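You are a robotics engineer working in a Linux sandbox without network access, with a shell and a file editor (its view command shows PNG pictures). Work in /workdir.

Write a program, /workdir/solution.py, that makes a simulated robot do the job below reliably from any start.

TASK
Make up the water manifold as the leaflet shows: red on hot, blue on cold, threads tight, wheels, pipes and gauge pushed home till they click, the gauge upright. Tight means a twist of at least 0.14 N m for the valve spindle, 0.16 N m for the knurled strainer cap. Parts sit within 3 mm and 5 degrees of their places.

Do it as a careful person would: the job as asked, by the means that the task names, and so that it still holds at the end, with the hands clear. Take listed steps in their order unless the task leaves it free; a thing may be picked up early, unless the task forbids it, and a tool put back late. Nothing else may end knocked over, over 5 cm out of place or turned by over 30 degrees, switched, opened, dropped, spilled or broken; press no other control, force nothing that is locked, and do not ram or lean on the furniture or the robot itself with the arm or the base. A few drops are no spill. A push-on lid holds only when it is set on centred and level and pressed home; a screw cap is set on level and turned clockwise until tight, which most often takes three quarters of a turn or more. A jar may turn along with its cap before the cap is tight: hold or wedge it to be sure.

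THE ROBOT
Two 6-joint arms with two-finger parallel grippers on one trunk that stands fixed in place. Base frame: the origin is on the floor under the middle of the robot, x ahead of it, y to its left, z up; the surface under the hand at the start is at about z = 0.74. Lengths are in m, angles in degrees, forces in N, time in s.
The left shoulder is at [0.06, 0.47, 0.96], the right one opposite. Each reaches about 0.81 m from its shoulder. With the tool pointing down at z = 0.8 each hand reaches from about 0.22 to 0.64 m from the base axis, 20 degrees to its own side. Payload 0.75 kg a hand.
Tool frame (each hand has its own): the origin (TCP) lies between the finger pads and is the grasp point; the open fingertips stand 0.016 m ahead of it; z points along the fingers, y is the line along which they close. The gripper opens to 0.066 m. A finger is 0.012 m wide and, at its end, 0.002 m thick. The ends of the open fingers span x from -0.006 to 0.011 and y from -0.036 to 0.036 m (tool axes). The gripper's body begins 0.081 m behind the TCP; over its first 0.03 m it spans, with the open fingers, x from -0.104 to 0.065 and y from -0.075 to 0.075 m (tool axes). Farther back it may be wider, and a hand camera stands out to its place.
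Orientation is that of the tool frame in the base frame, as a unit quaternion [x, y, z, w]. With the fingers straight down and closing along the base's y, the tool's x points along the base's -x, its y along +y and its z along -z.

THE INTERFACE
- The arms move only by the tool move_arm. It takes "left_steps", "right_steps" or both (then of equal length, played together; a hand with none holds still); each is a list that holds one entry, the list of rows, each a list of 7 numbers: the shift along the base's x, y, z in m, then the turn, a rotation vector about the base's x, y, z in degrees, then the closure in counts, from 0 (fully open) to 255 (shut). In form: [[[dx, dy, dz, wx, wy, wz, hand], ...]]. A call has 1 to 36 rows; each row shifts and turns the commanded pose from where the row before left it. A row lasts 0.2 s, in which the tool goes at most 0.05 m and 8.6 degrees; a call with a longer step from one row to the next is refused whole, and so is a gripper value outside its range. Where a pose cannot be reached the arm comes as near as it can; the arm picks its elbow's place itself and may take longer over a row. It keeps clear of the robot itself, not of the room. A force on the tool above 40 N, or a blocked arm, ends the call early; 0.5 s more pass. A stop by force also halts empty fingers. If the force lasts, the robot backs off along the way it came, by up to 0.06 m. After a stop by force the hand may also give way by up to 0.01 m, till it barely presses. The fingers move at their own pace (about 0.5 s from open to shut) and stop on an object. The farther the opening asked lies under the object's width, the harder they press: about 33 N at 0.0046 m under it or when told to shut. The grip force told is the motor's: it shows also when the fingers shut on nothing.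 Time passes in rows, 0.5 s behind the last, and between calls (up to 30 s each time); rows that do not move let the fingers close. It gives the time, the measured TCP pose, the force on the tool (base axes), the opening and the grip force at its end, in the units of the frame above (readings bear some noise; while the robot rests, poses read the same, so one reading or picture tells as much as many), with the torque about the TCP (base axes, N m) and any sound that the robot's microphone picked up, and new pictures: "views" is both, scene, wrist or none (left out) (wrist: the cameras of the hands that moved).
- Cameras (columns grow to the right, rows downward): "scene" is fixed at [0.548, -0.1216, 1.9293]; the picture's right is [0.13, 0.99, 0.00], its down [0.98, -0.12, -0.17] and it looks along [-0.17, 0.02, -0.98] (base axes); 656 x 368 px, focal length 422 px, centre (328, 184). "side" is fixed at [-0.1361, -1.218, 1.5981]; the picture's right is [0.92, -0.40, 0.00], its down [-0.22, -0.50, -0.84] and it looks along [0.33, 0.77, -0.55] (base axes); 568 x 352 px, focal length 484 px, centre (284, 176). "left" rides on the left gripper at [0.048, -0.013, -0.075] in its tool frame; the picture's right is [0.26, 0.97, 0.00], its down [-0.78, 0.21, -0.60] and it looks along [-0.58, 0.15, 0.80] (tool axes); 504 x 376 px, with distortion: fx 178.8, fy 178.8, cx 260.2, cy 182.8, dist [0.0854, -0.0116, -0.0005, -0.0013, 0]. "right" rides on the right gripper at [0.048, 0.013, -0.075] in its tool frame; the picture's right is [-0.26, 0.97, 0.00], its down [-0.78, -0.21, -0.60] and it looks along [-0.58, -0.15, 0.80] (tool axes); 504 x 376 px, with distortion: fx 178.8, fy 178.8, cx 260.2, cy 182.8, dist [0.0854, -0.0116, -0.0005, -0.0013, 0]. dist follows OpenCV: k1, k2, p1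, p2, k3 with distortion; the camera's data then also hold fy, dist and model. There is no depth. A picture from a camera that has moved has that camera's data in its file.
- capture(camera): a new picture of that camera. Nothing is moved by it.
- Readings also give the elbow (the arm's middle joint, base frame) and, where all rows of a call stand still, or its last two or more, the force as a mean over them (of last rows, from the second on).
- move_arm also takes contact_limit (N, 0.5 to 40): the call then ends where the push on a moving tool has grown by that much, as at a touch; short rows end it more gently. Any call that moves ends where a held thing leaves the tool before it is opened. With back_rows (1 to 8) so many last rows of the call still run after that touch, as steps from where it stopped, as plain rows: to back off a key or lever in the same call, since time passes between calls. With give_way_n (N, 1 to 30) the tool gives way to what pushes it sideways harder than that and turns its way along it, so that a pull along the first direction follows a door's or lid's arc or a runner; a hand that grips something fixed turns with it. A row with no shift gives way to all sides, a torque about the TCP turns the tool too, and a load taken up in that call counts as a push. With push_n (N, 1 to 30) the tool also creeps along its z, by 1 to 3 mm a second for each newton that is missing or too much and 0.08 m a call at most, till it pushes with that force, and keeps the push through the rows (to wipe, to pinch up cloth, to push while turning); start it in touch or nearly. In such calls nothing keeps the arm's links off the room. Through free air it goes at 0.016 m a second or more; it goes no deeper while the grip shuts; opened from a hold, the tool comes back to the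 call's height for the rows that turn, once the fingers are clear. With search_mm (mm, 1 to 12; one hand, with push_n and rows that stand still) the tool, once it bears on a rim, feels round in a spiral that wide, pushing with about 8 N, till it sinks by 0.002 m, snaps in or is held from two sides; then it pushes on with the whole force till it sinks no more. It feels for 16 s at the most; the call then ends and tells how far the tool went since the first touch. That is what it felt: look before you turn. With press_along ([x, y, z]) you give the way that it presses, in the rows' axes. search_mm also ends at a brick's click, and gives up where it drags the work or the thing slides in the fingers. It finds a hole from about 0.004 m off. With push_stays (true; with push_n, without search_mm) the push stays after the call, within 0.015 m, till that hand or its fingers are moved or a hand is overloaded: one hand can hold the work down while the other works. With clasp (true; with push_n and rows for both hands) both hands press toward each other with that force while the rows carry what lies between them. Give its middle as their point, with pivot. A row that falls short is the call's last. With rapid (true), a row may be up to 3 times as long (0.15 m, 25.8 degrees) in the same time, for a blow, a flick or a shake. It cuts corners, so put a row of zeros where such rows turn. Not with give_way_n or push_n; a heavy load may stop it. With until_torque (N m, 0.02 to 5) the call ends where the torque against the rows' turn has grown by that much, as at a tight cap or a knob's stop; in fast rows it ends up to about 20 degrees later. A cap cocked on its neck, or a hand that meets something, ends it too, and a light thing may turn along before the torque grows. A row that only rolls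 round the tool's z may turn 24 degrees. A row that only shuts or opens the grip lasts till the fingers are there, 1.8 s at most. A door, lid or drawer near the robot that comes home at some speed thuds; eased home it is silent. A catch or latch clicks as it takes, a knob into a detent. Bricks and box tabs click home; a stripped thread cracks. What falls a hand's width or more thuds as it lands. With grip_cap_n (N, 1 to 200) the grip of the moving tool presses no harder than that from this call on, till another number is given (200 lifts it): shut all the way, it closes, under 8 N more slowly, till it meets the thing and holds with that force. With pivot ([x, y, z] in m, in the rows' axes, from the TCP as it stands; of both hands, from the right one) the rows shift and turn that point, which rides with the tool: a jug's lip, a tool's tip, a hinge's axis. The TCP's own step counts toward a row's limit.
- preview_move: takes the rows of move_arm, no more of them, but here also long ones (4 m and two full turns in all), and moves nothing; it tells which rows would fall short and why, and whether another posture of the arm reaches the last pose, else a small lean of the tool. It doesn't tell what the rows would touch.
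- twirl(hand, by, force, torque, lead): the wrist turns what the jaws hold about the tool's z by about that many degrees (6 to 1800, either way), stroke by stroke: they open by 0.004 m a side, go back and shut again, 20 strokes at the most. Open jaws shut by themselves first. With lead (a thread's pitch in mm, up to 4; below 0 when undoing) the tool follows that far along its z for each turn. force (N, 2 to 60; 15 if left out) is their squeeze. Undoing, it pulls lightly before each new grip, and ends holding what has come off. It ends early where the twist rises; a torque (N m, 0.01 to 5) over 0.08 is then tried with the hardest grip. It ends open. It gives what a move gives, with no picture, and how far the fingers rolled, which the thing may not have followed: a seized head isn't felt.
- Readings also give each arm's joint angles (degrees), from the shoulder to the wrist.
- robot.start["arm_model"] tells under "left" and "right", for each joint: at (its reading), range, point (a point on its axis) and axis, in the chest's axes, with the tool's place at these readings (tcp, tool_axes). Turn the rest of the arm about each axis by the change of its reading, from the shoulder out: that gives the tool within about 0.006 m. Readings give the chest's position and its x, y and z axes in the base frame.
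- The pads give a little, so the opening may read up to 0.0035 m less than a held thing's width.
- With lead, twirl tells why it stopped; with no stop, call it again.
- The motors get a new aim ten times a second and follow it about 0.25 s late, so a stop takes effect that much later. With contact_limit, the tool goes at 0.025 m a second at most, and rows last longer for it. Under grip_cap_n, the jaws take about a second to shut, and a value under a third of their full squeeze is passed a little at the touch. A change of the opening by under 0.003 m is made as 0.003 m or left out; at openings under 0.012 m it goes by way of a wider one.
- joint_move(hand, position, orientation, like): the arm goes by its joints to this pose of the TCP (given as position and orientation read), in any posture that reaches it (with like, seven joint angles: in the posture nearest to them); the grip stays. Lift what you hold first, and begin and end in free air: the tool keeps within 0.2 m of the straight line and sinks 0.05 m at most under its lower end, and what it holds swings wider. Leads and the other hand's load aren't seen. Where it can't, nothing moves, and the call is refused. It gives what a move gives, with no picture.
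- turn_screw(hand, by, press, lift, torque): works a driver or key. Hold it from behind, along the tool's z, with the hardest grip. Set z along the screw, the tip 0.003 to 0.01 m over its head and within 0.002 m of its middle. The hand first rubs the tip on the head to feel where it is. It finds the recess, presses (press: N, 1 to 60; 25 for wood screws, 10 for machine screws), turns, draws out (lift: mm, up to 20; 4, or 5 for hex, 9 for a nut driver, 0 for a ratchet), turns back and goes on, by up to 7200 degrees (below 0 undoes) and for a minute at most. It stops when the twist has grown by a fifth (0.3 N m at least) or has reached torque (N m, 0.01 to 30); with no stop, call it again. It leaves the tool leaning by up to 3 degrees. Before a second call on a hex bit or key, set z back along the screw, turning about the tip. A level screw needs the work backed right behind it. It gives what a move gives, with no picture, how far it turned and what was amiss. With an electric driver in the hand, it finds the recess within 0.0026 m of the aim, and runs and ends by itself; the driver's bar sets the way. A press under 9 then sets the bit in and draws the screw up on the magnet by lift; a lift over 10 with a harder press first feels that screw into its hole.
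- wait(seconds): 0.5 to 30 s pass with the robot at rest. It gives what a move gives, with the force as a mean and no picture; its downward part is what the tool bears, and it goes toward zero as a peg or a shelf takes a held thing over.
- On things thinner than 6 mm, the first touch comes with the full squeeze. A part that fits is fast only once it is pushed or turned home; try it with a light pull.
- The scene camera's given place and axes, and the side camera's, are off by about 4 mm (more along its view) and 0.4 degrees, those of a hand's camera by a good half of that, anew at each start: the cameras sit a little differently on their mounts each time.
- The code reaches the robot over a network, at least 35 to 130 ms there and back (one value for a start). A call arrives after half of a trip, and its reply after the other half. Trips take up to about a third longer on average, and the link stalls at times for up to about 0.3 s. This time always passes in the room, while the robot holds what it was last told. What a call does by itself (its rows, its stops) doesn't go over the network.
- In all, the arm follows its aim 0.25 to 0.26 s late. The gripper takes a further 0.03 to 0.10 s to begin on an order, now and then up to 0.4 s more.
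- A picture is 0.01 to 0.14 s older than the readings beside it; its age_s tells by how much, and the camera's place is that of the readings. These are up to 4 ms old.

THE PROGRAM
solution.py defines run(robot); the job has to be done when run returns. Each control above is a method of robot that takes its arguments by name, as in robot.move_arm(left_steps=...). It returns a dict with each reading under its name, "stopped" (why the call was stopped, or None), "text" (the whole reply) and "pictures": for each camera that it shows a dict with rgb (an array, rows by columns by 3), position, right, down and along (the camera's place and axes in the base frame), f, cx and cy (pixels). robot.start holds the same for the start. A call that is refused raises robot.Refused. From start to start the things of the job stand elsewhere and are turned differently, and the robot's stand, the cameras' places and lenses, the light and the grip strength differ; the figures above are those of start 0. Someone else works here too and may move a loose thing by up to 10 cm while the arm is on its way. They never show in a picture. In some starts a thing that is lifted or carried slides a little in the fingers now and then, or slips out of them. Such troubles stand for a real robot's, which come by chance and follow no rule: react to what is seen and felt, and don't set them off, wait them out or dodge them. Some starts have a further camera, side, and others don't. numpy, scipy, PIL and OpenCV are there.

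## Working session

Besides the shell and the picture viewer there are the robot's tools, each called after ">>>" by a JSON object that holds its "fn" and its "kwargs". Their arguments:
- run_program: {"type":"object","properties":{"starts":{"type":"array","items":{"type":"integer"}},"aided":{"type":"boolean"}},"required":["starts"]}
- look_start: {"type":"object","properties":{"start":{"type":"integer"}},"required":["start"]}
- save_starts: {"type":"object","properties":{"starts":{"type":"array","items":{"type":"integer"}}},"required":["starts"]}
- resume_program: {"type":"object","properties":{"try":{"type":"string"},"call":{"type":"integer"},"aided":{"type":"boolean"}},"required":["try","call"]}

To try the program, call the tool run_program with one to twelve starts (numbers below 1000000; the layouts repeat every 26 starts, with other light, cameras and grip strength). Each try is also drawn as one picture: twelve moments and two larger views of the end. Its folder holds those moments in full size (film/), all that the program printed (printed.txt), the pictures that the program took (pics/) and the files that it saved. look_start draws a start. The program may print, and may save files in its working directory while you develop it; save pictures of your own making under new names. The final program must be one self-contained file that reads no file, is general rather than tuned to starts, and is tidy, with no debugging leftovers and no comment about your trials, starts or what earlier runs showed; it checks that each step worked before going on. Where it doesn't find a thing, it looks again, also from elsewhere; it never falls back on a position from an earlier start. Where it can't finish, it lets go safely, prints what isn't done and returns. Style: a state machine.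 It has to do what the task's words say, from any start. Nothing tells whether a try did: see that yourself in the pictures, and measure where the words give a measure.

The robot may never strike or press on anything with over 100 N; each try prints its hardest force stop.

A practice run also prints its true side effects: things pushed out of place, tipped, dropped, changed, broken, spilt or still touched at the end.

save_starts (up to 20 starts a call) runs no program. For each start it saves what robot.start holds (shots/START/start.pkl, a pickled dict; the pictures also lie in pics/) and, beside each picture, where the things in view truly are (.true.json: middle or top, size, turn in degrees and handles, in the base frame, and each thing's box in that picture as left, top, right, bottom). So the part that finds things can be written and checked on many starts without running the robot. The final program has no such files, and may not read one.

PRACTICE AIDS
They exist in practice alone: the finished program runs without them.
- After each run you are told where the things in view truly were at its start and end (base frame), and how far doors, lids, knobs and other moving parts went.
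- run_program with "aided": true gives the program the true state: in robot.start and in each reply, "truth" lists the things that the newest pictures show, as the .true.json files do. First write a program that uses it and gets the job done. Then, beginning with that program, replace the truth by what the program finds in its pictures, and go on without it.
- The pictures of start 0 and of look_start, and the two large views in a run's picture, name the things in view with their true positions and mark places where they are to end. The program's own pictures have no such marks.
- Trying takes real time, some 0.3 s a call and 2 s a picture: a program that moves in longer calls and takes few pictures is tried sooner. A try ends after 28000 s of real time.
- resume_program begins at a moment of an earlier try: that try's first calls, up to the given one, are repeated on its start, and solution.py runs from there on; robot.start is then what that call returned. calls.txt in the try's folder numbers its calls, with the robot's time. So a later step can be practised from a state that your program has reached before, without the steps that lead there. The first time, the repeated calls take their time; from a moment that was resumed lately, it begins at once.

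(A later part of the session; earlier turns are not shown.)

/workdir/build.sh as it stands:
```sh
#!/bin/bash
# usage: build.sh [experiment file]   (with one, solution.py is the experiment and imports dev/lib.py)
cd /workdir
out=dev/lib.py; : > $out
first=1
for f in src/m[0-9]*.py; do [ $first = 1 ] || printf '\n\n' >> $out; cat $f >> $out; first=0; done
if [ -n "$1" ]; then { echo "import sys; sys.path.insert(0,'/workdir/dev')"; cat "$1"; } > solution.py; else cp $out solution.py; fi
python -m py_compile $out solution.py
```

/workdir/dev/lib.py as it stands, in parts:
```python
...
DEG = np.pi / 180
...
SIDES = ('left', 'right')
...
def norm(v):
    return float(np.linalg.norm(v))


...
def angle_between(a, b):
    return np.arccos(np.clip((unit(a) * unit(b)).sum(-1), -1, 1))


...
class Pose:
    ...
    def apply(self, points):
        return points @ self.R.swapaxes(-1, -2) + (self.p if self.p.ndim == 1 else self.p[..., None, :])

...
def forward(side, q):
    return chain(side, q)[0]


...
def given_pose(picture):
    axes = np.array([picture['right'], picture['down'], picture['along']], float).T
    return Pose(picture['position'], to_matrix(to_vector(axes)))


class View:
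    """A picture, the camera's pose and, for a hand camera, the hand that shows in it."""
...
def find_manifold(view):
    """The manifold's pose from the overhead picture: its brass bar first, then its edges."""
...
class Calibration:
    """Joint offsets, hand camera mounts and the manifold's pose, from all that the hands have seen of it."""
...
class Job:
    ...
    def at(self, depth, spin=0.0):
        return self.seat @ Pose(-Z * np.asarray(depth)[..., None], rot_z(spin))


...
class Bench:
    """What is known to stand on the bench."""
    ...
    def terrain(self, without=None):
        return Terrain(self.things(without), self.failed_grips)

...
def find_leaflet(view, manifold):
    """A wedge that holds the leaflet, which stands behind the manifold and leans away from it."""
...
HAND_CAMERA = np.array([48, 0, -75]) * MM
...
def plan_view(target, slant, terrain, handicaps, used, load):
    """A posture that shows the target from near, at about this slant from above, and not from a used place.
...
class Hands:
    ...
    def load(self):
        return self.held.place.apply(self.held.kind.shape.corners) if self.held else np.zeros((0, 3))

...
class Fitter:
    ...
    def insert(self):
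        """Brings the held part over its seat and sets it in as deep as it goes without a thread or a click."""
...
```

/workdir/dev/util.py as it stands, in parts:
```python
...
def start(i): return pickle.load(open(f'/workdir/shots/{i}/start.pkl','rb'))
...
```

```bash
cd /workdir; sed -n 390,493p src/m7_plan.py; cat src/m5_parts.py
```

```text
    return later > 12 or later > pick_cost(part, bench.terrain(part)) + 4


def stroke_tools(centre, azimuths, lean, roll):
    axes = tool_axes(azimuths, lean, roll)
    return Pose(centre - axes @ pad_point(), axes)


def plan_strokes(centre, width, terrain, spans):
    """The best arc for turning what stands upright at the centre; spans are clockwise, in degrees."""
    lean, roll, start = np.radians(lattice(range(0, 61, 5), (0, 180), range(0, 360, 10))).T
    choices = []
    for side in SIDES:
        for span in spans:
            along = np.radians(np.linspace(0, span, int(abs(span) / 20) + 2))
            arcs = stroke_tools(centre, start[:, None] - along, lean[:, None], roll[:, None])
            for margin, extra in ((20 * MM, 0), (13 * MM, 2)):
                cost, q = sweep_cost(side, arcs, terrain, widened(width, margin))
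                cost += extra + 2 * (lean / (45 * DEG)) ** 2 + 0.3 * roll + 3 * (1 - span / spans[0])
                k = cost.argmin()
                choices.append(Choice(cost[k], side, q[k], lean=lean[k], roll=roll[k], start=start[k],
                                      span=span * DEG, opening=widened(width, margin)))
    return cheapest(choices)


def aimed(targets, axes, distances):
    """Tool poses whose camera sees the targets just past the fingertips."""
    return Pose(targets - (axes @ (HAND_CAMERA + distances[:, None] * CLEAR_SIGHT)[..., None])[..., 0], axes)


def plan_view(target, slant, terrain, handicaps, used, load):
    """A posture that shows the target from near, at about this slant from above, and not from a used place.

    handicaps: for each arm that may serve, what it costs to use it. load: points of what the hand carries.
    """
    tries = lattice(np.radians(range(0, 360, 15)), np.radians([5, 20, 35, 50, 62]), np.radians([0, 90, 180, 270]),
                    [0.15, 0.18, 0.22])
    tools = aimed(target, tool_axes(*tries.T[:3]), tries[:, 3])
    eyes = tools.apply(HAND_CAMERA[None])[:, 0]
    sight = target + unit(eyes - target)[:, None] * np.arange(0.03, 0.14, 0.005)[:, None]
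    taste = ((angle_between(eyes - target, Z) / DEG - slant) / 15) ** 2 + 25 * tries[:, 3]
    taste += 6 * np.exp(-np.maximum(terrain.clearance(sight).min(1), -10 * MM) / (8 * MM))
    taste[terrain.clearance(tools.apply(load)).min(1, initial=1) < 20 * MM] = np.inf
    for eye in used:
        taste += 8 * np.exp(-(np.linalg.norm(eyes - eye, axis=1) / 0.08) ** 2)
    choices = []
    for side, handicap in handicaps.items():
        cost, q = reach_cost(side, tools[:, None])
        near = np.argsort(cost + taste)[:200]
        cost = (cost + taste)[near] + room_cost(terrain, tools[near, None].shifted(-Z * 0.015), MAX_OPENING)
        choices.append(Choice(cost.min() + handicap, side, q[near[cost.argmin()]]))
    return cheapest(choices)


def calibration_postures(side, manifold, terrain, count):
    """Postures as unlike each other as can be that all show the manifold; the first is the plainest."""
    tries = lattice(np.arange(-330, 1, 55) * MM, np.radians(range(-80, 81, 20)), np.radians([10, 25, 40, 55]),
                    np.radians(range(-120, 181, 60)), [0.17, 0.21])
    tools = aimed(manifold.apply(tries[:, :1] * Y + Z * 0.06), tool_axes(*tries.T[1:4]), tries[:, 4])
    cost, q = reach_cost(side, tools[:, None])
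    safe = (cost < 3) & (tools.p[:, 2] > TABLE_Z + 0.125) & (tools.p[:, 0] < manifold.p[0] + 0.02)
    safe[safe] = np.isfinite(room_cost(terrain, tools[safe, None].shifted(-Z * 0.035), MAX_OPENING))
    tries, q, cost = tries[safe], q[safe], cost[safe]
    oddness = 10 * np.abs(tries[:, 0] + 0.165) + np.abs(tries[:, 3]) - 10 * tries[:, 4] + cost + np.abs(q[:, 3])
    chosen = [oddness.argmin()]
    while len(chosen) < count:
        apart = np.linalg.norm((q[:, None] - q[chosen]) * [2, 2, 2, 1, 1.5, 0.5], axis=2).min(1)
        chosen.append((apart - 0.1 * cost).argmax())
    return list(q[chosen])


def parking(side):
    return inverse(side, Pose([0.22, 1.1 * SHOULDER[side][1], 1.03], tool_axes(0, 10 * DEG)), np.zeros(6))


def route(side, start, goal, terrain, opening, load):
    """Stations from one posture to another between which the hand and its load (points) keep clear.

    They do not dip among the loose parts either, since the place of one may not be known.
    """
    lift = np.radians([0, -7, 4, 0, 0, 0])
    points, need = hand_points(opening)
    points, need = np.vstack([points[::2], load]), np.r_[need[::2], np.zeros(len(load))]

    def room(q):
        skin = forward(side, q).apply(points)
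        return (terrain.clearance(skin) - need).min(-1), skin[..., 2].min()

    ends, lower_end = room(np.array([start, goal]))
    floor = min(lower_end - 8 * MM, TABLE_Z + ABOVE_PARTS)
    best = -np.inf, None
    for up, down in sorted(lattice(range(6), range(6)).tolist(), key=lambda k: sum(k) + 0.1 * abs(k[0] - k[1])):
        stations = [start + up * lift] * bool(up) + [goal + down * lift] * bool(down) + [goal]
        way = np.vstack([np.linspace(a, b, int(np.abs(b - a).max() / (2 * DEG)) + 3)
                         for a, b in zip([start] + stations, stations)])
        places, (spare, lowest) = forward(side, way).p, room(way)
        eased = [end - 3 * MM + 0.15 * np.linalg.norm(places - p, axis=1) for end, p in zip(ends, places[[0, -1]])]
        margin = min((spare - np.minimum(np.minimum(*eased), 18 * MM)).min(), (lowest - floor) / 4)
        if margin >= 0:
            return stations
        best = max(best, (margin, stations), key=lambda b: b[0])
    if best[0] < -12 * MM:
        raise Trouble(f'no free way for the {side} arm')
    return best[1]
# ---------------------------------------------------------------- the parts and the leaflet's steps

SPINS = np.radians(np.arange(0, 360, 15))
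PITCH = 2 * MM
DIAL_UPRIGHT = -90 * DEG


def pad_point(tip=8):
    """The point between the pads, in the tool frame, that lies this many mm from the fingertips."""
    return np.array([2.5, 0, 16 - tip]) * MM


class Waist:
    """Where the fingers can take a part: at height z, `tip` mm from their ends, up to a lean from its axis."""

    def __init__(self, z, width, tip=8, cost=0.0, lean=180, endwise=False):
        self.centre, self.width, self.pad = Z * z * MM, width * MM, pad_point(tip)
        self.cost, self.lean, self.endwise = cost, lean * DEG, endwise

    def grips(self, axes, costs):
        return Grips(Pose(self.centre - axes @ self.pad, axes), self.width, self.cost + costs)


class Grips:
    """Tool poses in a part's frame, the width that the fingers shut on, and what each pose costs."""

    def __init__(self, grasps, width, costs):
        self.grasps, self.width, self.costs = grasps, width, costs


class Kind:
    """A sort of part.

    rests: (tilt, height of its middle) for each way it can be laid down, the usual one first.
    falls: the same for other ways in which it may end up after a fall.
    waists: the first serves to fit it, at the given leans and rolls of the hand; the others only to move it.
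    entry, home: how deep it goes before it needs a thread or a click, and how deep it ends.
    spins: the turns about its axis that look different.
    socket: a radius within the hole at its lower end and one on the rim, where its outline is alike at both ends.
    """

    def __init__(self, name, shape, rests, waists, leans, entry, home, fixing=None, paint=None, squeeze=200,
                 spins=(0,), rolls=(0, 180), falls=(), socket=None):
        self.name, self.shape, self.rests, self.falls = name, shape, rests, list(falls)
        self.waists, self.waist = waists, waists[0]
        self.entry, self.home, self.fixing, self.squeeze = entry * MM, home * MM, fixing, squeeze
        self.spins, self.socket = np.radians(spins), socket
        lean, roll, azimuth = lattice(np.radians(leans), np.radians(rolls), SPINS).T
        self.grips = self.waist.grips(tool_axes(azimuth, lean, roll), 1.0 * (roll != roll[0]))
        tints = sorted({s.tint for s in shape.solids if s.tint})
        cores = [np.vstack([s.core() for s in shape.solids if s.tint == tint]) for tint in tints]
        self.patches = [(paint if tint == 'paint' else tint, core[::1 + len(core) // 40])
                        for tint, core in zip(tints, cores)]
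        self.coloured = np.vstack([points for _, points in self.patches])

    def resting(self, rest, places, yaws):
        return Pose(places + Z * rest[1] * MM, rot_z(yaws) @ rot_x(rest[0] * DEG)) @ Pose(-self.shape.middle)


SPINDLES = Kind('spindle', SPINDLE, [(90, 12), (0, 23)],
                [Waist(20, 25), Waist(21, 25, 5, 1.5), Waist(40, 6.8, 5, 3, lean=100), Waist(5, 17.8, 4, 4),
                 Waist(23, 45.5, 4, 3, endwise=True)],
                range(15, 66, 5), 6, 12.5, 'thread', spins=(0, -15, 15, 30))
WHEELS = {paint: Kind(f'{paint} wheel', WHEEL, [(0, 11), (90, 18)], [Waist(13, 36.5), Waist(15.5, 36.5, 5, 2)],
                      range(15, 56, 5), 9, 12.5, 'click', paint, spins=(0, -15, 15), falls=[(50, 18)], socket=(2, 9))
          for paint in ('red', 'blue')}
STRAINERS = Kind('strainer', STRAINER, [(0, 27.5), (90, 11.5)], [Waist(48, 22), Waist(38, 22)],
                 range(15, 51, 5), 29, 39.7, squeeze=20)
CAPS = Kind('cap', CAP, [(0, 13), (90, 19.7)], [Waist(17, 38.5), Waist(13, 38.5)],
            range(15, 51, 5), 9.5, 14.7, 'thread', socket=(9, 16))
GAUGES = Kind('gauge', GAUGE, [(0, 22.5), (53.5, 17.7), (90, 24.8)], [Waist(36, 48.6), Waist(39, 48.6, 6, 1.5)],
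              range(15, 56, 5), 9, 14, 'click', falls=[(180, 22.5)])
PIPES = {paint: Kind(f'{paint} pipe', PIPE, [(90, 12)], [Waist(95, 20), Waist(50, 15, 6, 1, lean=140)],
                     range(55, 91, 5), 14, 17.3, 'click', paint, rolls=(180,), falls=[(90, 24)])
         for paint in ('red', 'blue')}
STEM_TOP, STRAINER_PROUD = 111.5, 104.5
COLLAR = {SPINDLES: 25.5 * MM, CAPS: 17 * MM, GAUGES: 36 * MM}


class Job:
    """One part to be fitted. Its seat is the mouth that the part goes into, in the manifold's frame."""

    def __init__(self, name, kind, mouth, axes=np.eye(3), after=None):
        self.name, self.kind, self.after = name, kind, after
        self.seat = Pose(np.array(mouth) * MM, axes)
        self.pose = None
        self.locked = self.done = False
        self.effort = 0

    def at(self, depth, spin=0.0):
        return self.seat @ Pose(-Z * np.asarray(depth)[..., None], rot_z(spin))


def leaflet_steps(manifold):
    """The leaflet's steps. Within a step the middle of the bench comes first, so the hands work over bare seats."""
    valves = sorted(zip(range(1, 5), VALVE_Y, ('red', 'red', 'blue', 'blue')),
                    key=lambda valve: abs(manifold.apply(Y * valve[1] * MM)[1]))
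    spindles = [Job(f'spindle {n}', SPINDLES, (0, y, BOSS_TOP)) for n, y, _ in valves]
    wheels = [Job(f'{paint} wheel {n}', WHEELS[paint], (0, y, STEM_TOP), after=spindle)
              for (n, y, paint), spindle in zip(valves, spindles)]
    strainer = Job('strainer', STRAINERS, (0, STRAINER_Y, STRAINER_TOP))
    cap = Job('strainer cap', CAPS, (0, STRAINER_Y, STRAINER_PROUD), after=strainer)
    gauge = Job('gauge', GAUGES, (0, GAUGE_Y, BOSS_TOP))
    pipes = [Job(f'{paint} pipe {n}', PIPES[paint], (OUTLET_X, y, BAR_Z), TOWARD_ROBOT) for n, y, paint in valves]
    return [spindles, wheels, [strainer], [cap], [gauge], pipes]


def is_tumbled(kind, pose):
    return abs(angle_between(pose.axis, Z) / DEG - kind.rests[0][0]) > 30


class Part:
    """A loose part. It is sure once a hand's camera has seen it from near."""

    def __init__(self, kind, pose, score, sure):
        self.kind, self.pose, self.score, self.sure = kind, pose, score, sure
        self.looked_from = []

    @property
    def middle(self):
        return self.pose.apply(self.kind.shape.middle)

    def overlaps(self, other):
        return self.kind.shape.depth(self.pose.local(other.pose.apply(other.kind.coloured))) > 2 * MM


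def cradle_under(pipe):
    """The piece of the rack that a pipe lies in."""
    return CRADLE, Pose([*pipe.pose.p[:2], TABLE_Z + 14 * MM], pipe.pose.R)


class Bench:
    """What is known to stand on the bench."""

    def __init__(self, calibration):
        self.calibration = calibration
        self.steps = leaflet_steps(calibration.manifold)
        self.jobs = sum(self.steps, [])
        self.board = self.table = None
        self.leaflet, self.rack, self.loose, self.failed_grips = [], [], [], []

    @property
    def manifold(self):
        return self.calibration.manifold

    def assembly(self, without=None):
        fitted = [(job.kind.shape, self.manifold @ job.pose) for job in self.jobs if job.pose and job is not without]
        return [(MANIFOLD, self.manifold)] + fitted

    def things(self, without=None):
        loose = [(part.kind.shape, part.pose) for part in self.loose if part is not without]
        fixed = [(shape, pose) for shape, pose in ((BOARD, self.board), (BRINK, self.table)) if pose]
        return self.assembly(without) + self.leaflet + self.rack + fixed + loose

    def terrain(self, without=None):
        return Terrain(self.things(without), self.failed_grips)

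    def dropped(self, places):
        """The places, brought down onto the table, the board or the manifold's plate."""
        height = np.zeros(places.shape[:-1])
        for pose, shape, rim in ((self.manifold, MANIFOLD, 4 * MM), (self.board, BOARD, 0)):
            if pose:
                base, xy = shape.solids[0], pose.local(places)[..., :2]
                height[((xy > base.outline.min(0) - rim) & (xy < base.outline.max(0) + rim)).all(-1)] = base.z1
        return places * [1, 1, 0] + Z * (TABLE_Z + height)[..., None]

    def wanted(self):
        return Counter(job.kind for job in self.jobs if not job.pose)

    def missing(self):
        """The kinds of which fewer parts are surely found than are still to be fitted."""
        return self.wanted() - Counter(part.kind for part in self.loose if part.sure)

    def candidates(self, kind):
        """The loose parts of this kind that are best seen, as many as are wanted."""
        parts = [part for part in self.loose if part.kind is kind]
        return sorted(parts, key=lambda part: -part.score)[:self.wanted()[kind]]

    def lying_near(self, part, within):
        """The well-seen loose part of this one's kind that lies nearest to it, if there is one."""
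        parts = [other for other in self.loose if other.kind is part.kind and other.score > 0.35
                 and norm(other.middle - part.middle) < within]
        return min(parts, key=lambda other: norm(other.middle - part.middle), default=None)

    def forecast(self, kind, without=None):
        """The terrain as it will be when the last part of this kind is due."""
        last = max(i for i, job in enumerate(self.jobs) if job.kind is kind)
        fitted = [(job.kind.shape, self.manifold @ job.at(job.kind.home)) for job in self.jobs[:last]]
        return Terrain(self.things(without) + fitted)

    def note(self, found):
        """Enters newly seen parts in place of what was known to lie there, unless that is the surer.

        The rack is known only by its pipes, so its pieces move with what is learnt of them.
        """
        for part in found:
            rivals = [old for old in self.loose if norm((old.middle - part.middle)[:2]) < 20 * MM]
            if any(old.sure and old.kind is not part.kind and old.overlaps(part) for old in self.loose):
                continue
            if part.sure or not any(old.sure or old.score > part.score for old in rivals):
                part.looked_from = [eye for old in rivals for eye in old.looked_from]
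                self.loose = [old for old in self.loose if old not in rivals] + [part]
            if part.sure and part.kind.shape is PIPE:
                self.rack = [cradle_under(part) if norm(pose.apply(PIPE.middle) - part.middle) < 22 * MM
                             else (shape, pose) for shape, pose in self.rack]
```

```bash
cd /workdir; cat src/m4_vision.py; cat dev/ed.py; ls shots | head -50; ls runs | awk -F_ '{print $1}' | uniq -c | tail -20
```

```text
# ---------------------------------------------------------------- cameras and edge fitting

def given_pose(picture):
    axes = np.array([picture['right'], picture['down'], picture['along']], float).T
    return Pose(picture['position'], to_matrix(to_vector(axes)))


class View:
    """A picture, the camera's pose and, for a hand camera, the hand that shows in it."""

    def __init__(self, picture, pose, tool=None, opening=None):
        self.rgb = np.asarray(picture['rgb'])
        self.image = self.rgb.astype(np.float32)
        self.pose, self.tool, self.opening = pose, tool, opening
        self.focal = np.array([picture['f'], picture.get('fy', picture['f'])], float)
        self.centre = np.array([picture['cx'], picture['cy']]) - 0.5
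        self.lens = np.array(picture.get('dist', np.zeros(5)), float)
        self.fingers = finger_planes(opening) if tool else None
        self.carried = []

    def project(self, points):
        c = self.pose.local(points)
        x, y = (c[..., i] / np.maximum(c[..., 2], 1e-3) for i in (0, 1))
        k1, k2, p1, p2, _ = self.lens
        r2 = np.minimum(x * x + y * y, 4.0)
        g = 1 + k1 * r2 + k2 * r2 * r2
        bent = np.stack([x * g + 2 * p1 * x * y + p2 * (r2 + 2 * x * x),
                         y * g + p1 * (r2 + 2 * y * y) + 2 * p2 * x * y], -1)
        return bent * self.focal + self.centre

    def framed(self, points, border=4):
        pixels, size = self.project(points), np.array(self.rgb.shape[1::-1])
        return (self.pose.local(points)[..., 2] > 0.02) & ((pixels > border) & (pixels < size - 1 - border)).all(-1)

    def shows(self, points, others=()):
        """Which points are in the picture and not behind the fingers or the other (shape, pose) pairs."""
        seen = self.framed(points)
        if self.tool and seen.any():
            seen[seen] = ~behind(self.tool.local(points[seen]), self.tool.local(self.pose.p), self.fingers, 0.8 * MM)
        for shape, pose in others:
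            if seen.any():
                seen[seen] = ~behind(pose.local(points[seen]), pose.local(self.pose.p), shape.planes, -0.15 * MM)
        return seen

    def outline(self, shape, pose, others=()):
        """The shape's visible edge points and their tangents, in the shape's frame."""
        samples = shape.edges(pose.local(self.pose.p))
        samples = samples[self.shows(pose.apply(samples[:, :3]), others)]
        ray = pose.local(self.pose.p) - samples[:, :3]
        end_on = np.abs((ray * samples[:, 3:]).sum(1)) > 0.97 * np.linalg.norm(ray, axis=1)
        return samples[~end_on]

    def normals(self, samples, pose):
        points = pose.apply(samples[:, :3])
        pixels = self.project(points)
        t = self.project(points + samples[:, 3:] @ pose.R.T * 1e-4) - pixels
        return points, pixels, t[:, ::-1] * [-1, 1] / np.maximum(np.linalg.norm(t, axis=1), 1e-9)[:, None]

    def sample(self, pixels, image=None):
        pixels = pixels.astype(np.float32)
        return cv2.remap(self.image if image is None else image, pixels[..., 0], pixels[..., 1], cv2.INTER_CUBIC,
                         borderMode=cv2.BORDER_REPLICATE)

    def lookup(self, image, points):
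        """The image's values at the pixels where the points show."""
        pixels = np.clip(np.round(self.project(points)).astype(int), 0, np.array(image.shape[::-1]) - 1)
        return image[pixels[..., 1], pixels[..., 0]]

    def nearest_edges(self, pixels, normals, spread):
        """How far along its normal each pixel has the likeliest edge, and how clear that choice is."""
        reach = np.ceil(2.5 * spread + 1)
        t = np.arange(-reach - 0.5, reach + 0.6, 0.5)
        across = pixels[:, None] + t[:, None] * normals[:, None]
        along = (normals[:, ::-1] * [-0.8, 0.8])[:, None]
        profile = sum(self.sample(across + k * along) for k in (-1, 0, 1)) / 3
        step = np.linalg.norm(profile[:, 2:] - profile[:, :-2], axis=2) / (0.35 + profile[:, 1:-1].mean(2) / 200)
        before, here, after = step[:, :-2], step[:, 1:-1], step[:, 2:]
        place = t[2:-2] + np.clip(0.25 * (before - after) / np.minimum(before - 2 * here + after, -1e-6), -1, 1)
        vote = ((here >= before) & (here > after)) * np.minimum(here, 40) ** 2 * np.exp(-0.5 * (place / spread) ** 2)
        best = np.arange(len(pixels)), vote.argmax(1)
        return place[best], vote[best] / (vote.sum(1) + 72)


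def nudged(pose, x):
    return Pose(pose.p + x[:3], to_matrix(x[3:]) @ pose.R)


def difference(pose, base):
    return np.r_[pose.p - base.p, to_vector(pose.R @ base.R.T)]


class Fit:
    """A fitted pose, the share of its edges that the pictures bear out, and what they tell about it."""

    def __init__(self, pose, score=0.0, count=0, information=np.zeros((6, 6))):
        self.pose, self.score, self.count, self.information = pose, score, count, information


def fit_edges(views, shape, pose, doubt, spreads=(3, 2, 1.5, 1, 1), others=(), expected=None):
    """Moves the pose till the shape's edges lie on those in the views. doubt: covariance about the expected pose."""
    prior, expected = np.linalg.inv(doubt), expected or pose
    for k, spread in enumerate(spreads):
        if k % 3 == 0:
            outlines = [view.outline(shape, pose, others) for view in views]
            if sum(map(len, outlines)) < 12:
                return Fit(pose)
        slopes, gaps, weights = [], [], []
        for view, samples in zip(views, outlines):
            if len(samples):
                points, pixels, normals = view.normals(samples, pose)
                gap, weight = view.nearest_edges(pixels, normals, spread)
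                shift = ((view.project(points + 1e-5 * np.eye(3)[:, None]) - pixels) * normals).sum(2).T / 1e-5
                slopes.append(np.c_[shift, np.cross(points - pose.p, shift)])
                gaps.append(gap)
                weights.append(weight)
        slope, gap, weight = np.vstack(slopes), np.concatenate(gaps), np.concatenate(weights)
        x = np.zeros(6)
        for _ in range(4):
            trust = 0.5 * weight / (spread ** 2 + 2.25 * (slope @ x - gap) ** 2)
            information = slope.T @ (slope * trust[:, None])
            x = np.linalg.solve(information + prior, slope.T @ (trust * gap) - prior @ difference(pose, expected))
        pose = nudged(pose, x)
    return Fit(pose, float(np.mean(weight * (np.abs(slope @ x - gap) < 0.9))), len(gap), information)


def doubt_of(shift, turn, axes=np.eye(3)):
    """Covariance of a pose from its spread along and about the given axes (mm, degrees)."""
    spread = np.r_[np.broadcast_to(shift, 3) * MM, np.broadcast_to(turn, 3) * DEG]
    frame = np.kron(np.eye(2), axes)
    return frame @ np.diag(spread ** 2) @ frame.T


def edge_maps(view, blur):
    """For eight directions, how much the picture changes along that direction rather than across it."""
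    smooth = cv2.GaussianBlur(view.image, (0, 0), 0.8)
    gx, gy = cv2.Sobel(smooth, cv2.CV_32F, 1, 0) / 8, cv2.Sobel(smooth, cv2.CV_32F, 0, 1) / 8
    xx, xy, yy = (gx * gx).sum(2), (gx * gy).sum(2), (gy * gy).sum(2)
    size = [np.sqrt(np.maximum(c * c * xx + 2 * c * s * xy + s * s * yy, 0)) for c, s in polygon(16, 1)[:8]]
    return np.array([cv2.GaussianBlur(np.clip((size[k] - size[k - 4]) / 15, -1, 1).astype(np.float32), (0, 0), blur)
                     for k in range(8)])


def edge_scores(view, maps, samples, pose, moved):
    """How well the edge samples match the picture in each of the moved copies of their points."""
    normals = view.normals(samples, pose)[2]
    direction = np.round(np.arctan2(normals[:, 1], normals[:, 0]) / np.pi * 8).astype(int) % 8
    pixels = np.clip(np.round(view.project(moved)).astype(int), 0, np.array(maps.shape[:0:-1]) - 1)
    return maps[direction, pixels[..., 1], pixels[..., 0]].mean(-1)


def likeliest(view, maps, shape, poses, shifts, others, bonus, count=2):
    """Of all these poses at all these shifts, the few whose edges match the view best."""
    tried = []
    for pose in poses:
        samples = view.outline(shape, pose, others)
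        if len(samples) >= 12:
            moved = pose.shifted(shifts)
            scores = edge_scores(view, maps, samples, pose, moved.apply(samples[:, :3])) + bonus(moved)
            tried.append((scores.max(), moved[scores.argmax()]))
    return [pose for _, pose in sorted(tried, key=lambda t: -t[0])[:count]]


class Plan:
    """A view redrawn as seen from straight above, true to scale at one height."""

    def __init__(self, view, z, low, high, cell):
        self.view, self.cell = view, cell
        xs, ys = (np.arange(low[i], high[i], cell) for i in (0, 1))
        self.points = lattice(xs, ys, [z]).reshape(len(xs), len(ys), 3)
        self.valid = view.framed(self.points, 1)

    def view_of(self, image):
        return np.maximum(self.view.sample(self.view.project(self.points), image), 0)

    def blobs(self, mask, least):
        """The points of each patch of the mask that covers at least that area, the largest first."""
        count, labels, stats, _ = cv2.connectedComponentsWithStats((mask & self.valid).astype(np.uint8))
        found = [self.points[labels == k] for k in range(1, count) if stats[k, 4] * self.cell ** 2 >= least]
        return sorted(found, key=len, reverse=True)


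def main_direction(points):
    return np.linalg.svd(points - points.mean(0), full_matrices=False)[2][0]


def disc(radius):
    return cv2.getStructuringElement(cv2.MORPH_ELLIPSE, (2 * int(radius) + 1,) * 2)


# ---------------------------------------------------------------- calibration

TABLE_Z = 0.74
BENCH_LOW, BENCH_HIGH = (0.22, -0.72), (0.78, 0.62)


def find_manifold(view):
    """The manifold's pose from the overhead picture: its brass bar first, then its edges."""
    plan = Plan(view, TABLE_Z + 0.055, BENCH_LOW, BENCH_HIGH, 2 * MM)
    red, green, blue = cv2.split(plan.view_of(view.image))
    brassy = (green - blue) / (red + 10)
    mask = (brassy > np.median(brassy) + 0.16) & (green > 0.66 * red)
    mask = cv2.morphologyEx(mask.astype(np.uint8), cv2.MORPH_CLOSE, np.ones((1, 19), np.uint8)) > 0
    maps, best = edge_maps(view, 1.0), Fit(None)
    for bar in plan.blobs(mask, 0.002)[:2]:
        axes = rot_z(wrap(heading(main_direction(bar)) - np.pi / 2, np.pi))
        pose = Pose(bar.mean(0) * [1, 1, 0] + axes @ [0, 0.168, TABLE_Z], axes)
        samples = view.outline(MANIFOLD, pose)[::2]
        shifts = lattice(np.arange(-12, 13, 3), np.arange(-120, 121, 3), [0]) * MM @ axes.T
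        scores = edge_scores(view, maps, samples, pose, pose.apply(samples[:, :3]) + shifts[:, None])
        fit = fit_edges([view], MANIFOLD, pose.shifted(shifts[scores.argmax()]),
                        doubt_of([8, 8, 0.5], [0.1, 0.1, 3]), (2, 2, 1.5, 1, 1))
        best = max(best, fit, key=lambda f: f.score)
    return best.pose if best.score > 0.25 else None


class Calibration:
    """Joint offsets, hand camera mounts and the manifold's pose, from all that the hands have seen of it."""

    ARM_SPREAD = np.r_[np.radians([1, 1, 1, 4, 4, 4]), [3 * MM] * 3, [0.3 * DEG] * 3]
    MANIFOLD_SPREAD = np.r_[8 * MM, 8 * MM, 0.7 * MM, 0.02 * DEG, 0.02 * DEG, 0.3 * DEG]

    def __init__(self, arms, manifold):
        self.arms, self.first, self.manifold = arms, manifold, manifold
        self.x = np.zeros(30)
        self.sightings = []

    def span(self, side):
        return slice(6, 18) if side == 'left' else slice(18, 30)

    def camera(self, side, q, given):
        x = self.x[self.span(side)]
        mount = nudged(forward(side, q).inv() @ given, x[6:])
        return forward(side, q + x[:6]) @ mount

    def view(self, arm, picture):
        view = View(picture, self.camera(arm.side, arm.q, given_pose(picture)), arm.tool, arm.opening)
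        view.source = arm.side, arm.q.copy(), given_pose(picture)
        return view

    def seen_count(self, side):
        return sum(source[0] == side for source, _, _ in self.sightings)

    def wobble(self, view, shift, turn):
        """Covariance of the manifold's pose that comes of a camera off by so many mm and degrees."""
        lever = np.eye(6)
        lever[:3, 3:] = np.cross(np.eye(3), self.manifold.p - view.pose.p).T
        return lever @ doubt_of(shift, turn) @ lever.T

    def locate(self, view, others):
        """The manifold's pose as this view has it, which takes out what is left of the arm's error."""
        fit = fit_edges([view], MANIFOLD, self.manifold, self.wobble(view, 1, 0.4), (4, 3, 2, 1.5, 1, 1), others)
        return fit.pose if fit.score > 0.35 and fit.count > 60 else self.manifold

    def guesses(self, view):
        """Poses of the manifold that match the view if the wrist is read up to 8 degrees wrong."""
        samples = view.outline(MANIFOLD, self.manifold)[::3]
        if len(samples) < 20:
            return []
        maps, points = edge_maps(view, 2.0), self.manifold.apply(samples[:, :3])
        turns = Rotation.from_rotvec(lattice(*[np.radians(np.arange(-8, 8.1, 1))] * 3)).as_matrix()
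        found = []
        for pivot in (view.pose.p, view.tool.p - view.tool.axis * HAND):
            moved = pivot + (points - pivot) @ turns.transpose(0, 2, 1)
            order = np.argsort(-edge_scores(view, maps, samples, self.manifold, moved))
            found += [self.manifold.turned(turns[k], pivot) for k in order[[0, 6]]]
        return found

    def sight(self, view, others=()):
        """Fits the manifold in a hand camera's view and learns from it."""
        known = self.seen_count(view.source[0])
        if known < 2:
            fits = [fit_edges([view], MANIFOLD, guess, self.wobble(view, 8, 4), (4, 3, 3, 2, 2, 1.5, 1, 1), others)
                    for guess in [self.manifold] + self.guesses(view)]
            fit = max(fits, key=lambda f: f.score)
        elif known < 5:
            fit = fit_edges([view], MANIFOLD, self.manifold, self.wobble(view, 4, 2), (5, 4, 3, 2, 1.5, 1, 1), others)
        else:
            fit = fit_edges([view], MANIFOLD, self.manifold, self.wobble(view, 1, 0.4), (2.5, 2, 1.5, 1, 1), others)
        if fit.score < 0.42 or fit.count < 120:
            return None
        doubt = np.linalg.inv(fit.information + np.eye(6)) + self.wobble(view, 0.25, 0.08)
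        self.sightings.append((view.source, view.pose.inv() @ fit.pose, np.linalg.inv(doubt)))
        self.solve()
        return fit

    def solve(self):
        prior = np.r_[self.MANIFOLD_SPREAD, self.ARM_SPREAD, self.ARM_SPREAD] ** -2
        for k in range(4):
            normal, pull = np.diag(prior), -prior * self.x
            for (side, q, given), seen, weight in self.sightings:
                camera, span = self.camera(side, q, given), self.span(side)
                tool, axes, points = chain(side, q + self.x[span][:6])
                where = camera @ seen
                slope = np.zeros((6, 30))
                slope[:, :6] = -np.eye(6)
                slope[:, span] = np.vstack([np.c_[np.cross(axes, where.p - points), axes],
                                            np.c_[tool.R.T, np.zeros((3, 3))],
                                            np.c_[np.cross(tool.R.T, where.p - camera.p), tool.R.T]]).T
                miss = difference(where, self.manifold)
                weight = weight / (1 + (k > 1) * miss @ weight @ miss / 40)
                normal += slope.T @ weight @ slope
                pull -= slope.T @ weight @ miss
            self.x += np.linalg.solve(normal, pull)
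            self.manifold = nudged(self.first, self.x[:6])
        for side, arm in self.arms.items():
            arm.offset = self.x[self.span(side)][:6].copy()
def sub(f,a,b,n=1):
    f='/workdir/'+f; s=open(f).read(); assert s.count(a)>=1,(f,a); assert n==0 or s.count(a)==n,(f,a,s.count(a)); open(f,'w').write(s.replace(a,b))
def between(f,a,b,new):
    f='/workdir/'+f; s=open(f).read(); i=s.index(a); j=s.index(b,i) if b else len(s); open(f,'w').write(s[:i]+new+s[j:])
M2,M3,M4,M5,M6,M7,M8,M9=['src/'+n+'.py' for n in 'm2_arm m3_shape m4_vision m5_parts m6_find m7_plan m8_hands m9_states'.split()]
0
1
10
11
12
13
14
15
16
17
18
19
2
20
21
22
23
24
25
3
4
5
6
7
8
9
      4 033
      2 034
      8 035
     12 036
      2 037
     12 038
      1 039
     12 040
      1 041
     12 042
      1 043
      1 044
      4 045
     12 046
      1 047
      1 048
      1 049
      1 050
      1 051
     12 052
```

```bash
cd /workdir; python - <<'E'
import cv2,numpy as np,glob,re
rows={}
for r in sorted(glob.glob('runs/*')):
    st=int(r.split('start')[1])
    if st in rows: continue
    o=[]
    for side in ('left','right'):
        fs=sorted(glob.glob(r+'/pics/*_%s.png'%side),key=lambda f:int(f.split('/')[-1].split('_')[0]))[1:7]
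        if len(fs)<4: break
        ims=[cv2.imread(f)[:130] for f in fs]
        o.append((np.mean([(i[...,1]>250).mean() for i in ims]),np.median([np.median(i[...,1]) for i in ims])))
    if len(o)==2: rows[st]=(r,o)
print(len(rows))
for st,(r,o) in sorted(rows.items(),key=lambda t:-max(t[1][1][0][1],t[1][1][1][1]))[:22]: print(r,' L sat %.2f med %3d | R sat %.2f med %3d'%(*o[0],*o[1]))
print()
for st,(r,o) in sorted(rows.items(),key=lambda t:min(t[1][1][0][1],t[1][1][1][1]))[:6]: print(r,' L sat %.2f med %3d | R sat %.2f med %3d'%(*o[0],*o[1]))
E
grep -n "GAUGE_Y" src/m3_shape.py; cat dev/truthy.py | head -40
```

```text
106
runs/052_start1055  L sat 0.00 med 137 | R sat 0.73 med 254
runs/038_start1003  L sat 0.00 med 165 | R sat 0.10 med 201
runs/042_start1030  L sat 0.01 med 144 | R sat 0.13 med 201
runs/033_start34  L sat 0.02 med 166 | R sat 0.06 med 199
runs/012_start21  L sat 0.02 med 166 | R sat 0.07 med 194
runs/033_start33  L sat 0.05 med 192 | R sat 0.01 med 158
runs/035_start70  L sat 0.02 med 170 | R sat 0.06 med 187
runs/036_start86  L sat 0.02 med 172 | R sat 0.04 med 186
runs/036_start98  L sat 0.04 med 185 | R sat 0.00 med 135
runs/040_start1022  L sat 0.02 med 185 | R sat 0.01 med 175
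runs/038_start1005  L sat 0.02 med 181 | R sat 0.05 med 175
runs/029_start25  L sat 0.03 med 179 | R sat 0.02 med 165
runs/038_start1000  L sat 0.02 med 178 | R sat 0.01 med 166
runs/046_start1045  L sat 0.03 med 155 | R sat 0.04 med 177
runs/036_start84  L sat 0.03 med 176 | R sat 0.01 med 154
runs/033_start37  L sat 0.02 med 154 | R sat 0.07 med 176
runs/034_start117  L sat 0.03 med 172 | R sat 0.02 med 175
runs/038_start1002  L sat 0.04 med 175 | R sat 0.02 med 169
runs/032_start30  L sat 0.03 med 170 | R sat 0.03 med 174
runs/042_start1025  L sat 0.01 med 153 | R sat 0.05 med 174
runs/029_start16  L sat 0.04 med 173 | R sat 0.02 med 157
runs/046_start1044  L sat 0.02 med 173 | R sat 0.01 med 163

runs/046_start1037  L sat 0.00 med  97 | R sat 0.00 med 124
runs/029_start24  L sat 0.00 med 138 | R sat 0.00 med 104
runs/026_start3  L sat 0.00 med 140 | R sat 0.00 med 121
runs/032_start32  L sat 0.00 med 135 | R sat 0.00 med 122
runs/038_start1004  L sat 0.00 med 123 | R sat 0.01 med 147
runs/005_start0  L sat 0.00 med 124 | R sat 0.00 med 126
104:GAUGE_Y, STRAINER_Y = -277, -345
112:              Solid(BAR_Z, BOSS_TOP - 0.3, 10.9, (0, GAUGE_Y, 0), shows='side', rings=[(10.4, 78), (7.4, 78)]),
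from lib import *
def truth_pose(t):
    c=np.array(t['centre']); y=t['yaw']*DEG; h=t['size'][2]
    R=rot_z(y)@rot_x(t['tilt']*DEG)
    return Pose(c-R[:,2]*h/2,R)
SH={'spindle':SPINDLE,'wheel':WHEEL,'mesh':STRAINER,'cap':CAP,'gauge':GAUGE,'pipe':PIPE}
def shape_of(t): return next((s for k,s in SH.items() if k in t['name']),None)
```

```bash
cd /workdir; ls runs/052_start1055/pics | sort -n | head -12; python - <<'E'
import cv2,numpy as np,glob
r='runs/052_start1055'
fs=sorted(glob.glob(r+'/pics/*_right.png'),key=lambda f:int(f.split('/')[-1].split('_')[0]))
print([(int(f.split('/')[-1].split('_')[0]),round(float((cv2.imread(f)[:130,:,1]>250).mean()),2)) for f in fs[:6]+fs[6::20]])
ims=[cv2.imread(f) for f in [fs[0],fs[1],glob.glob(r+'/pics/0*_left.png')[0] if glob.glob(r+'/pics/0*_left.png') else fs[2],fs[3]]]
cv2.imwrite('/tmp/a.png',np.hstack(ims))
E
cat runs/052_start1055/pics/1852_right.json
```

```text
000_left.json
000_left.png
000_right.json
000_right.png
000_scene.json
000_scene.png
000_side.json
000_side.png
003_scene.json
003_scene.png
005_left.json
005_left.png
[(0, 0.86), (32, 0.63), (36, 0.8), (40, 0.86), (43, 0.81), (46, 0.66), (52, 0.63), (223, 0.75), (343, 0.73), (682, 0.62), (762, 0.38), (1066, 0.74), (1261, 0.62), (1392, 0.81), (1715, 0.86), (1854, 0.73), (1955, 0.94), (2192, 0.45), (2502, 0.83)]
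{"position": [0.4701, -0.1332, 0.9809], "right": [0.6595, 0.7513, 0.0236], "down": [0.5475, -0.5017, 0.6697], "along": [0.515, -0.4287, -0.7423], "f": 178.8, "cx": 260.2, "cy": 182.8, "fy": 178.8, "dist": [0.0854, -0.0116, -0.0005, -0.0013, 0], "model": "radial", "age_s": 0.043}
```

View /tmp/a.png

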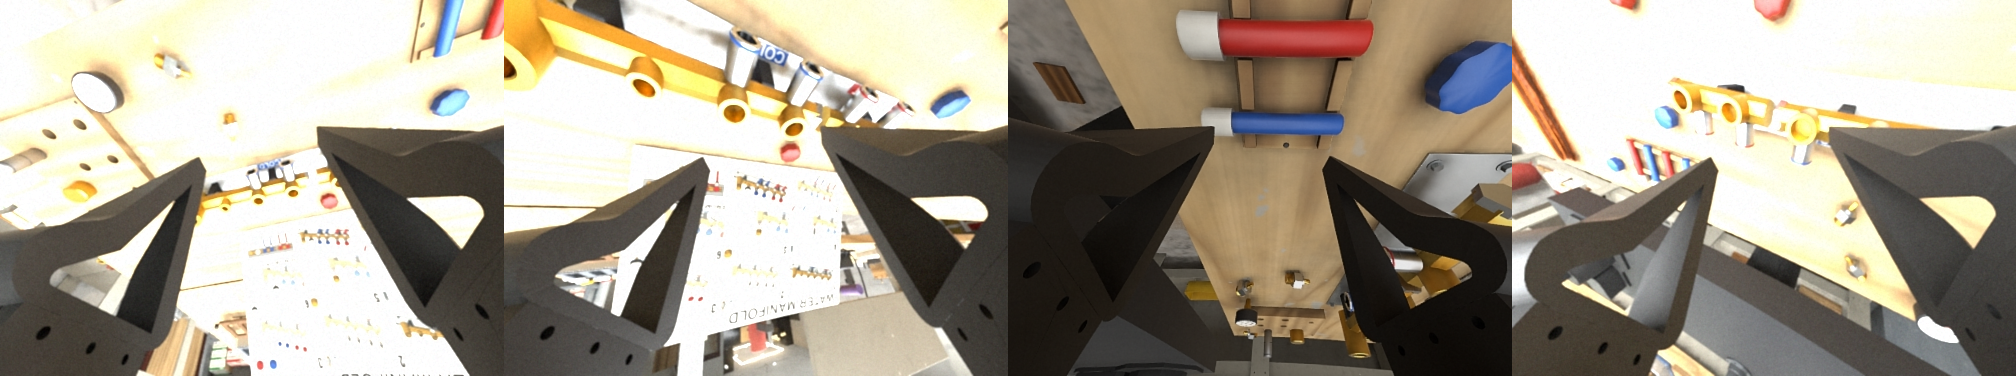

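>>> {"fn": "save_starts", "kwargs": {"starts": [5000,5001,5002,5003,5004,5005,5006,5007,5008,5009,5010,5011,5012,5013,5014,5015,5016,5017,5018,5019]}}

```text
shots/5000: start.pkl, pics/000_scene.true.json, pics/000_right.true.json, pics/000_left.true.json, pics/000_side.true.json
shots/5001: start.pkl, pics/000_scene.true.json, pics/000_right.true.json, pics/000_left.true.json, pics/000_side.true.json
shots/5002: start.pkl, pics/000_scene.true.json, pics/000_right.true.json, pics/000_left.true.json, pics/000_side.true.json
shots/5003: start.pkl, pics/000_scene.true.json, pics/000_right.true.json, pics/000_left.true.json, pics/000_side.true.json
shots/5004: start.pkl, pics/000_scene.true.json, pics/000_right.true.json, pics/000_left.true.json, pics/000_side.true.json
shots/5005: start.pkl, pics/000_scene.true.json, pics/000_right.true.json, pics/000_left.true.json, pics/000_side.true.json
shots/5006: start.pkl, pics/000_scene.true.json, pics/000_right.true.json, pics/000_left.true.json, pics/000_side.true.json
shots/5007: start.pkl, pics/000_scene.true.json, pics/000_right.true.json, pics/000_left.true.json, pics/000_side.true.json
shots/5008: start.pkl, pics/000_scene.true.json, pics/000_right.true.json, pics/000_left.true.json, pics/000_side.true.json
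shots/5009: start.pkl, pics/000_scene.true.json, pics/000_right.true.json, pics/000_left.true.json, pics/000_side.true.json
shots/5010: start.pkl, pics/000_scene.true.json, pics/000_right.true.json, pics/000_left.true.json, pics/000_side.true.json
shots/5011: start.pkl, pics/000_scene.true.json, pics/000_right.true.json, pics/000_left.true.json, pics/000_side.true.json
shots/5012: start.pkl, pics/000_scene.true.json, pics/000_right.true.json, pics/000_left.true.json, pics/000_side.true.json
shots/5013: start.pkl, pics/000_scene.true.json, pics/000_right.true.json, pics/000_left.true.json, pics/000_side.true.json
shots/5014: start.pkl, pics/000_scene.true.json, pics/000_right.true.json, pics/000_left.true.json, pics/000_side.true.json
shots/5015: start.pkl, pics/000_scene.true.json, pics/000_right.true.json, pics/000_left.true.json, pics/000_side.true.json
shots/5016: start.pkl, pics/000_scene.true.json, pics/000_right.true.json, pics/000_left.true.json, pics/000_side.true.json
shots/5017: start.pkl, pics/000_scene.true.json, pics/000_right.true.json, pics/000_left.true.json, pics/000_side.true.json
shots/5018: start.pkl, pics/000_scene.true.json, pics/000_right.true.json, pics/000_left.true.json, pics/000_side.true.json
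shots/5019: start.pkl, pics/000_scene.true.json, pics/000_right.true.json, pics/000_left.true.json, pics/000_side.true.json
```

```bash
cd /workdir; cat > dev/expo.py <<'E'
import cv2,numpy as np,glob,sys
rows=[]
for d in glob.glob('/workdir/shots/*'):
    st=int(d.split('/')[-1])
    o={}
    for cam in ('left','right','scene'):
        f=glob.glob(d+'/pics/*_%s.png'%cam)
        if f:
            i=cv2.imread(f[0]); i=i[:130] if cam!='scene' else i[100:260,200:460]
            o[cam]=((i[...,1]>250).mean(),np.median(i[...,1]))
    rows.append((st,o))
print(len(rows))
for cam in ('left','right','scene'):
    print(cam,'bright',[(st,round(o[cam][0],2),int(o[cam][1])) for st,o in sorted(rows,key=lambda r:-r[1][cam][1]-100*r[1][cam][0])[:6]])
    print(cam,'dark',[(st,int(o[cam][1])) for st,o in sorted(rows,key=lambda r:r[1][cam][1])[:6]])
E
python dev/expo.py
```

```text
46
left bright [(1, np.float64(0.02), 183), (5009, np.float64(0.02), 180), (16, np.float64(0.02), 178), (25, np.float64(0.01), 179), (21, np.float64(0.01), 178), (22, np.float64(0.01), 176)]
left dark [(5, 114), (5018, 117), (0, 122), (24, 124), (5004, 125), (5012, 128)]
right bright [(5013, np.float64(0.0), 171), (21, np.float64(0.01), 169), (5009, np.float64(0.01), 164), (1, np.float64(0.0), 162), (5007, np.float64(0.01), 160), (5015, np.float64(0.0), 159)]
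right dark [(24, 97), (5014, 110), (9, 110), (3, 112), (5001, 112), (17, 115)]
scene bright [(13, np.float64(0.08), 171), (25, np.float64(0.03), 173), (4, np.float64(0.02), 158), (21, np.float64(0.0), 154), (7, np.float64(0.03), 149), (5000, np.float64(0.0), 151)]
scene dark [(5019, 73), (5008, 79), (5002, 95), (5010, 96), (5018, 97), (23, 108)]
```

```bash
cd /workdir; ./build.sh; cat > t3.py <<'E'
import sys; sys.path.insert(0,'dev')
from replay import *
import json,pickle
for st in range(26):
    s=pickle.load(open(f'shots/{st}/start.pkl','rb'))
    p=s['pictures']['scene']; v=View(p,given_pose(p)); M=find_manifold(v)
    if M is None: print(st,'none'); continue
    B=Bench(Calibration({},M)); B.leaflet=find_leaflet(v,M)
    for j in B.jobs[:11]: j.pose=j.at(j.kind.home)
    g=B.jobs[10]; target=(M@g.pose).apply(g.kind.waist.centre)
    out=[]
    for side in SIDES:
        c=plan_view(target,25,B.terrain(),{side:0},[],np.zeros((0,3)))
        if c:
            eye=forward(side,c.q).apply(HAND_CAMERA); out.append('%s cost %.1f d %.2f slant %.0f'%(side,c.cost,norm(eye-target),angle_between(eye-target,Z)/DEG))
        else: out.append(side+' none')
    print(st,(target*1000).round(),*out,sep=' | ')
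E
OMP_NUM_THREADS=1 python t3.py; cat exp/flip.py
```

```text
0 | [ 508. -216.  840.] | left cost 8.9 d 0.22 slant 45 | right cost 4.5 d 0.15 slant 22
1 | [ 494. -125.  840.] | left cost 5.8 d 0.15 slant 33 | right cost 4.5 d 0.15 slant 22
2 | [ 565. -119.  840.] | left cost 5.8 d 0.18 slant 33 | right cost 4.6 d 0.15 slant 26
3 | [ 568. -126.  840.] | left cost 6.0 d 0.18 slant 33 | right cost 4.6 d 0.15 slant 26
4 | [ 563. -116.  840.] | left cost 5.8 d 0.18 slant 33 | right cost 4.6 d 0.15 slant 26
5 | [ 560. -123.  840.] | left cost 5.8 d 0.18 slant 33 | right cost 4.6 d 0.15 slant 26
6 | [ 510. -182.  840.] | left cost 6.5 d 0.18 slant 33 | right cost 4.5 d 0.15 slant 22
7 | [ 570. -134.  840.] | left cost 6.3 d 0.18 slant 33 | right cost 4.6 d 0.15 slant 26
8 | [510.  -8. 840.] | left cost 4.6 d 0.15 slant 18 | right cost 4.6 d 0.15 slant 18
9 | [515. -28. 840.] | left cost 4.6 d 0.15 slant 18 | right cost 4.6 d 0.15 slant 26
10 | [ 551. -216.  840.] | left cost 10.4 d 0.22 slant 45 | right cost 4.5 d 0.15 slant 22
11 | [563. -78. 840.] | left cost 5.8 d 0.15 slant 33 | right cost 4.6 d 0.15 slant 26
12 | [ 560. -221.  840.] | left cost 10.4 d 0.22 slant 45 | right cost 4.6 d 0.15 slant 26
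13 | [ 566. -116.  840.] | left cost 5.8 d 0.18 slant 33 | right cost 4.6 d 0.15 slant 26
14 | [ 564. -162.  840.] | left cost 7.4 d 0.22 slant 33 | right cost 4.6 d 0.15 slant 26
15 | [ 518. -177.  840.] | left cost 6.5 d 0.18 slant 33 | right cost 4.5 d 0.15 slant 22
16 | [ 510. -126.  840.] | left cost 5.8 d 0.18 slant 33 | right cost 4.6 d 0.15 slant 26
17 | [567. -72. 840.] | left cost 5.8 d 0.15 slant 33 | right cost 4.6 d 0.15 slant 18
18 | [ 565. -115.  840.] | left cost 5.8 d 0.18 slant 33 | right cost 4.6 d 0.15 slant 26
19 | [517. -11. 840.] | left cost 4.7 d 0.15 slant 18 | right cost 4.6 d 0.15 slant 18
20 | [ 561. -218.  840.] | left cost 10.4 d 0.22 slant 45 | right cost 4.6 d 0.15 slant 26
21 | [521. -63. 840.] | left cost 4.9 d 0.15 slant 18 | right cost 4.6 d 0.15 slant 26
22 | [ 563. -123.  840.] | left cost 5.8 d 0.18 slant 33 | right cost 4.6 d 0.15 slant 26
23 | [ 517. -175.  840.] | left cost 6.3 d 0.18 slant 33 | right cost 4.5 d 0.15 slant 22
24 | [ 566. -174.  840.] | left cost 8.5 d 0.22 slant 33 | right cost 4.6 d 0.15 slant 26
25 | [ 553. -126.  840.] | left cost 5.8 d 0.18 slant 33 | right cost 4.6 d 0.15 slant 26
import os
os.environ['OMP_NUM_THREADS']=os.environ['OPENBLAS_NUM_THREADS']='1'
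from harness import *
def run(robot):
    def patch(F):
        for p in F.bench.loose:
            if p.kind is SPINDLES: p.pose=p.pose.turned(rot_z(np.pi),p.pose.apply(Z*.0195))
        obs=Fitter.observe; seen=[]
        def observe(F,v):
            if F.hands.held: seen.append(1)
            if seen: obs(F,v)
        Fitter.observe=observe
    drive(robot,'/workdir/runs/047_start1039/dv/s0195_choose.pkl',stop=lambda F:any(j.done for j in F.bench.jobs),patch=patch)
```

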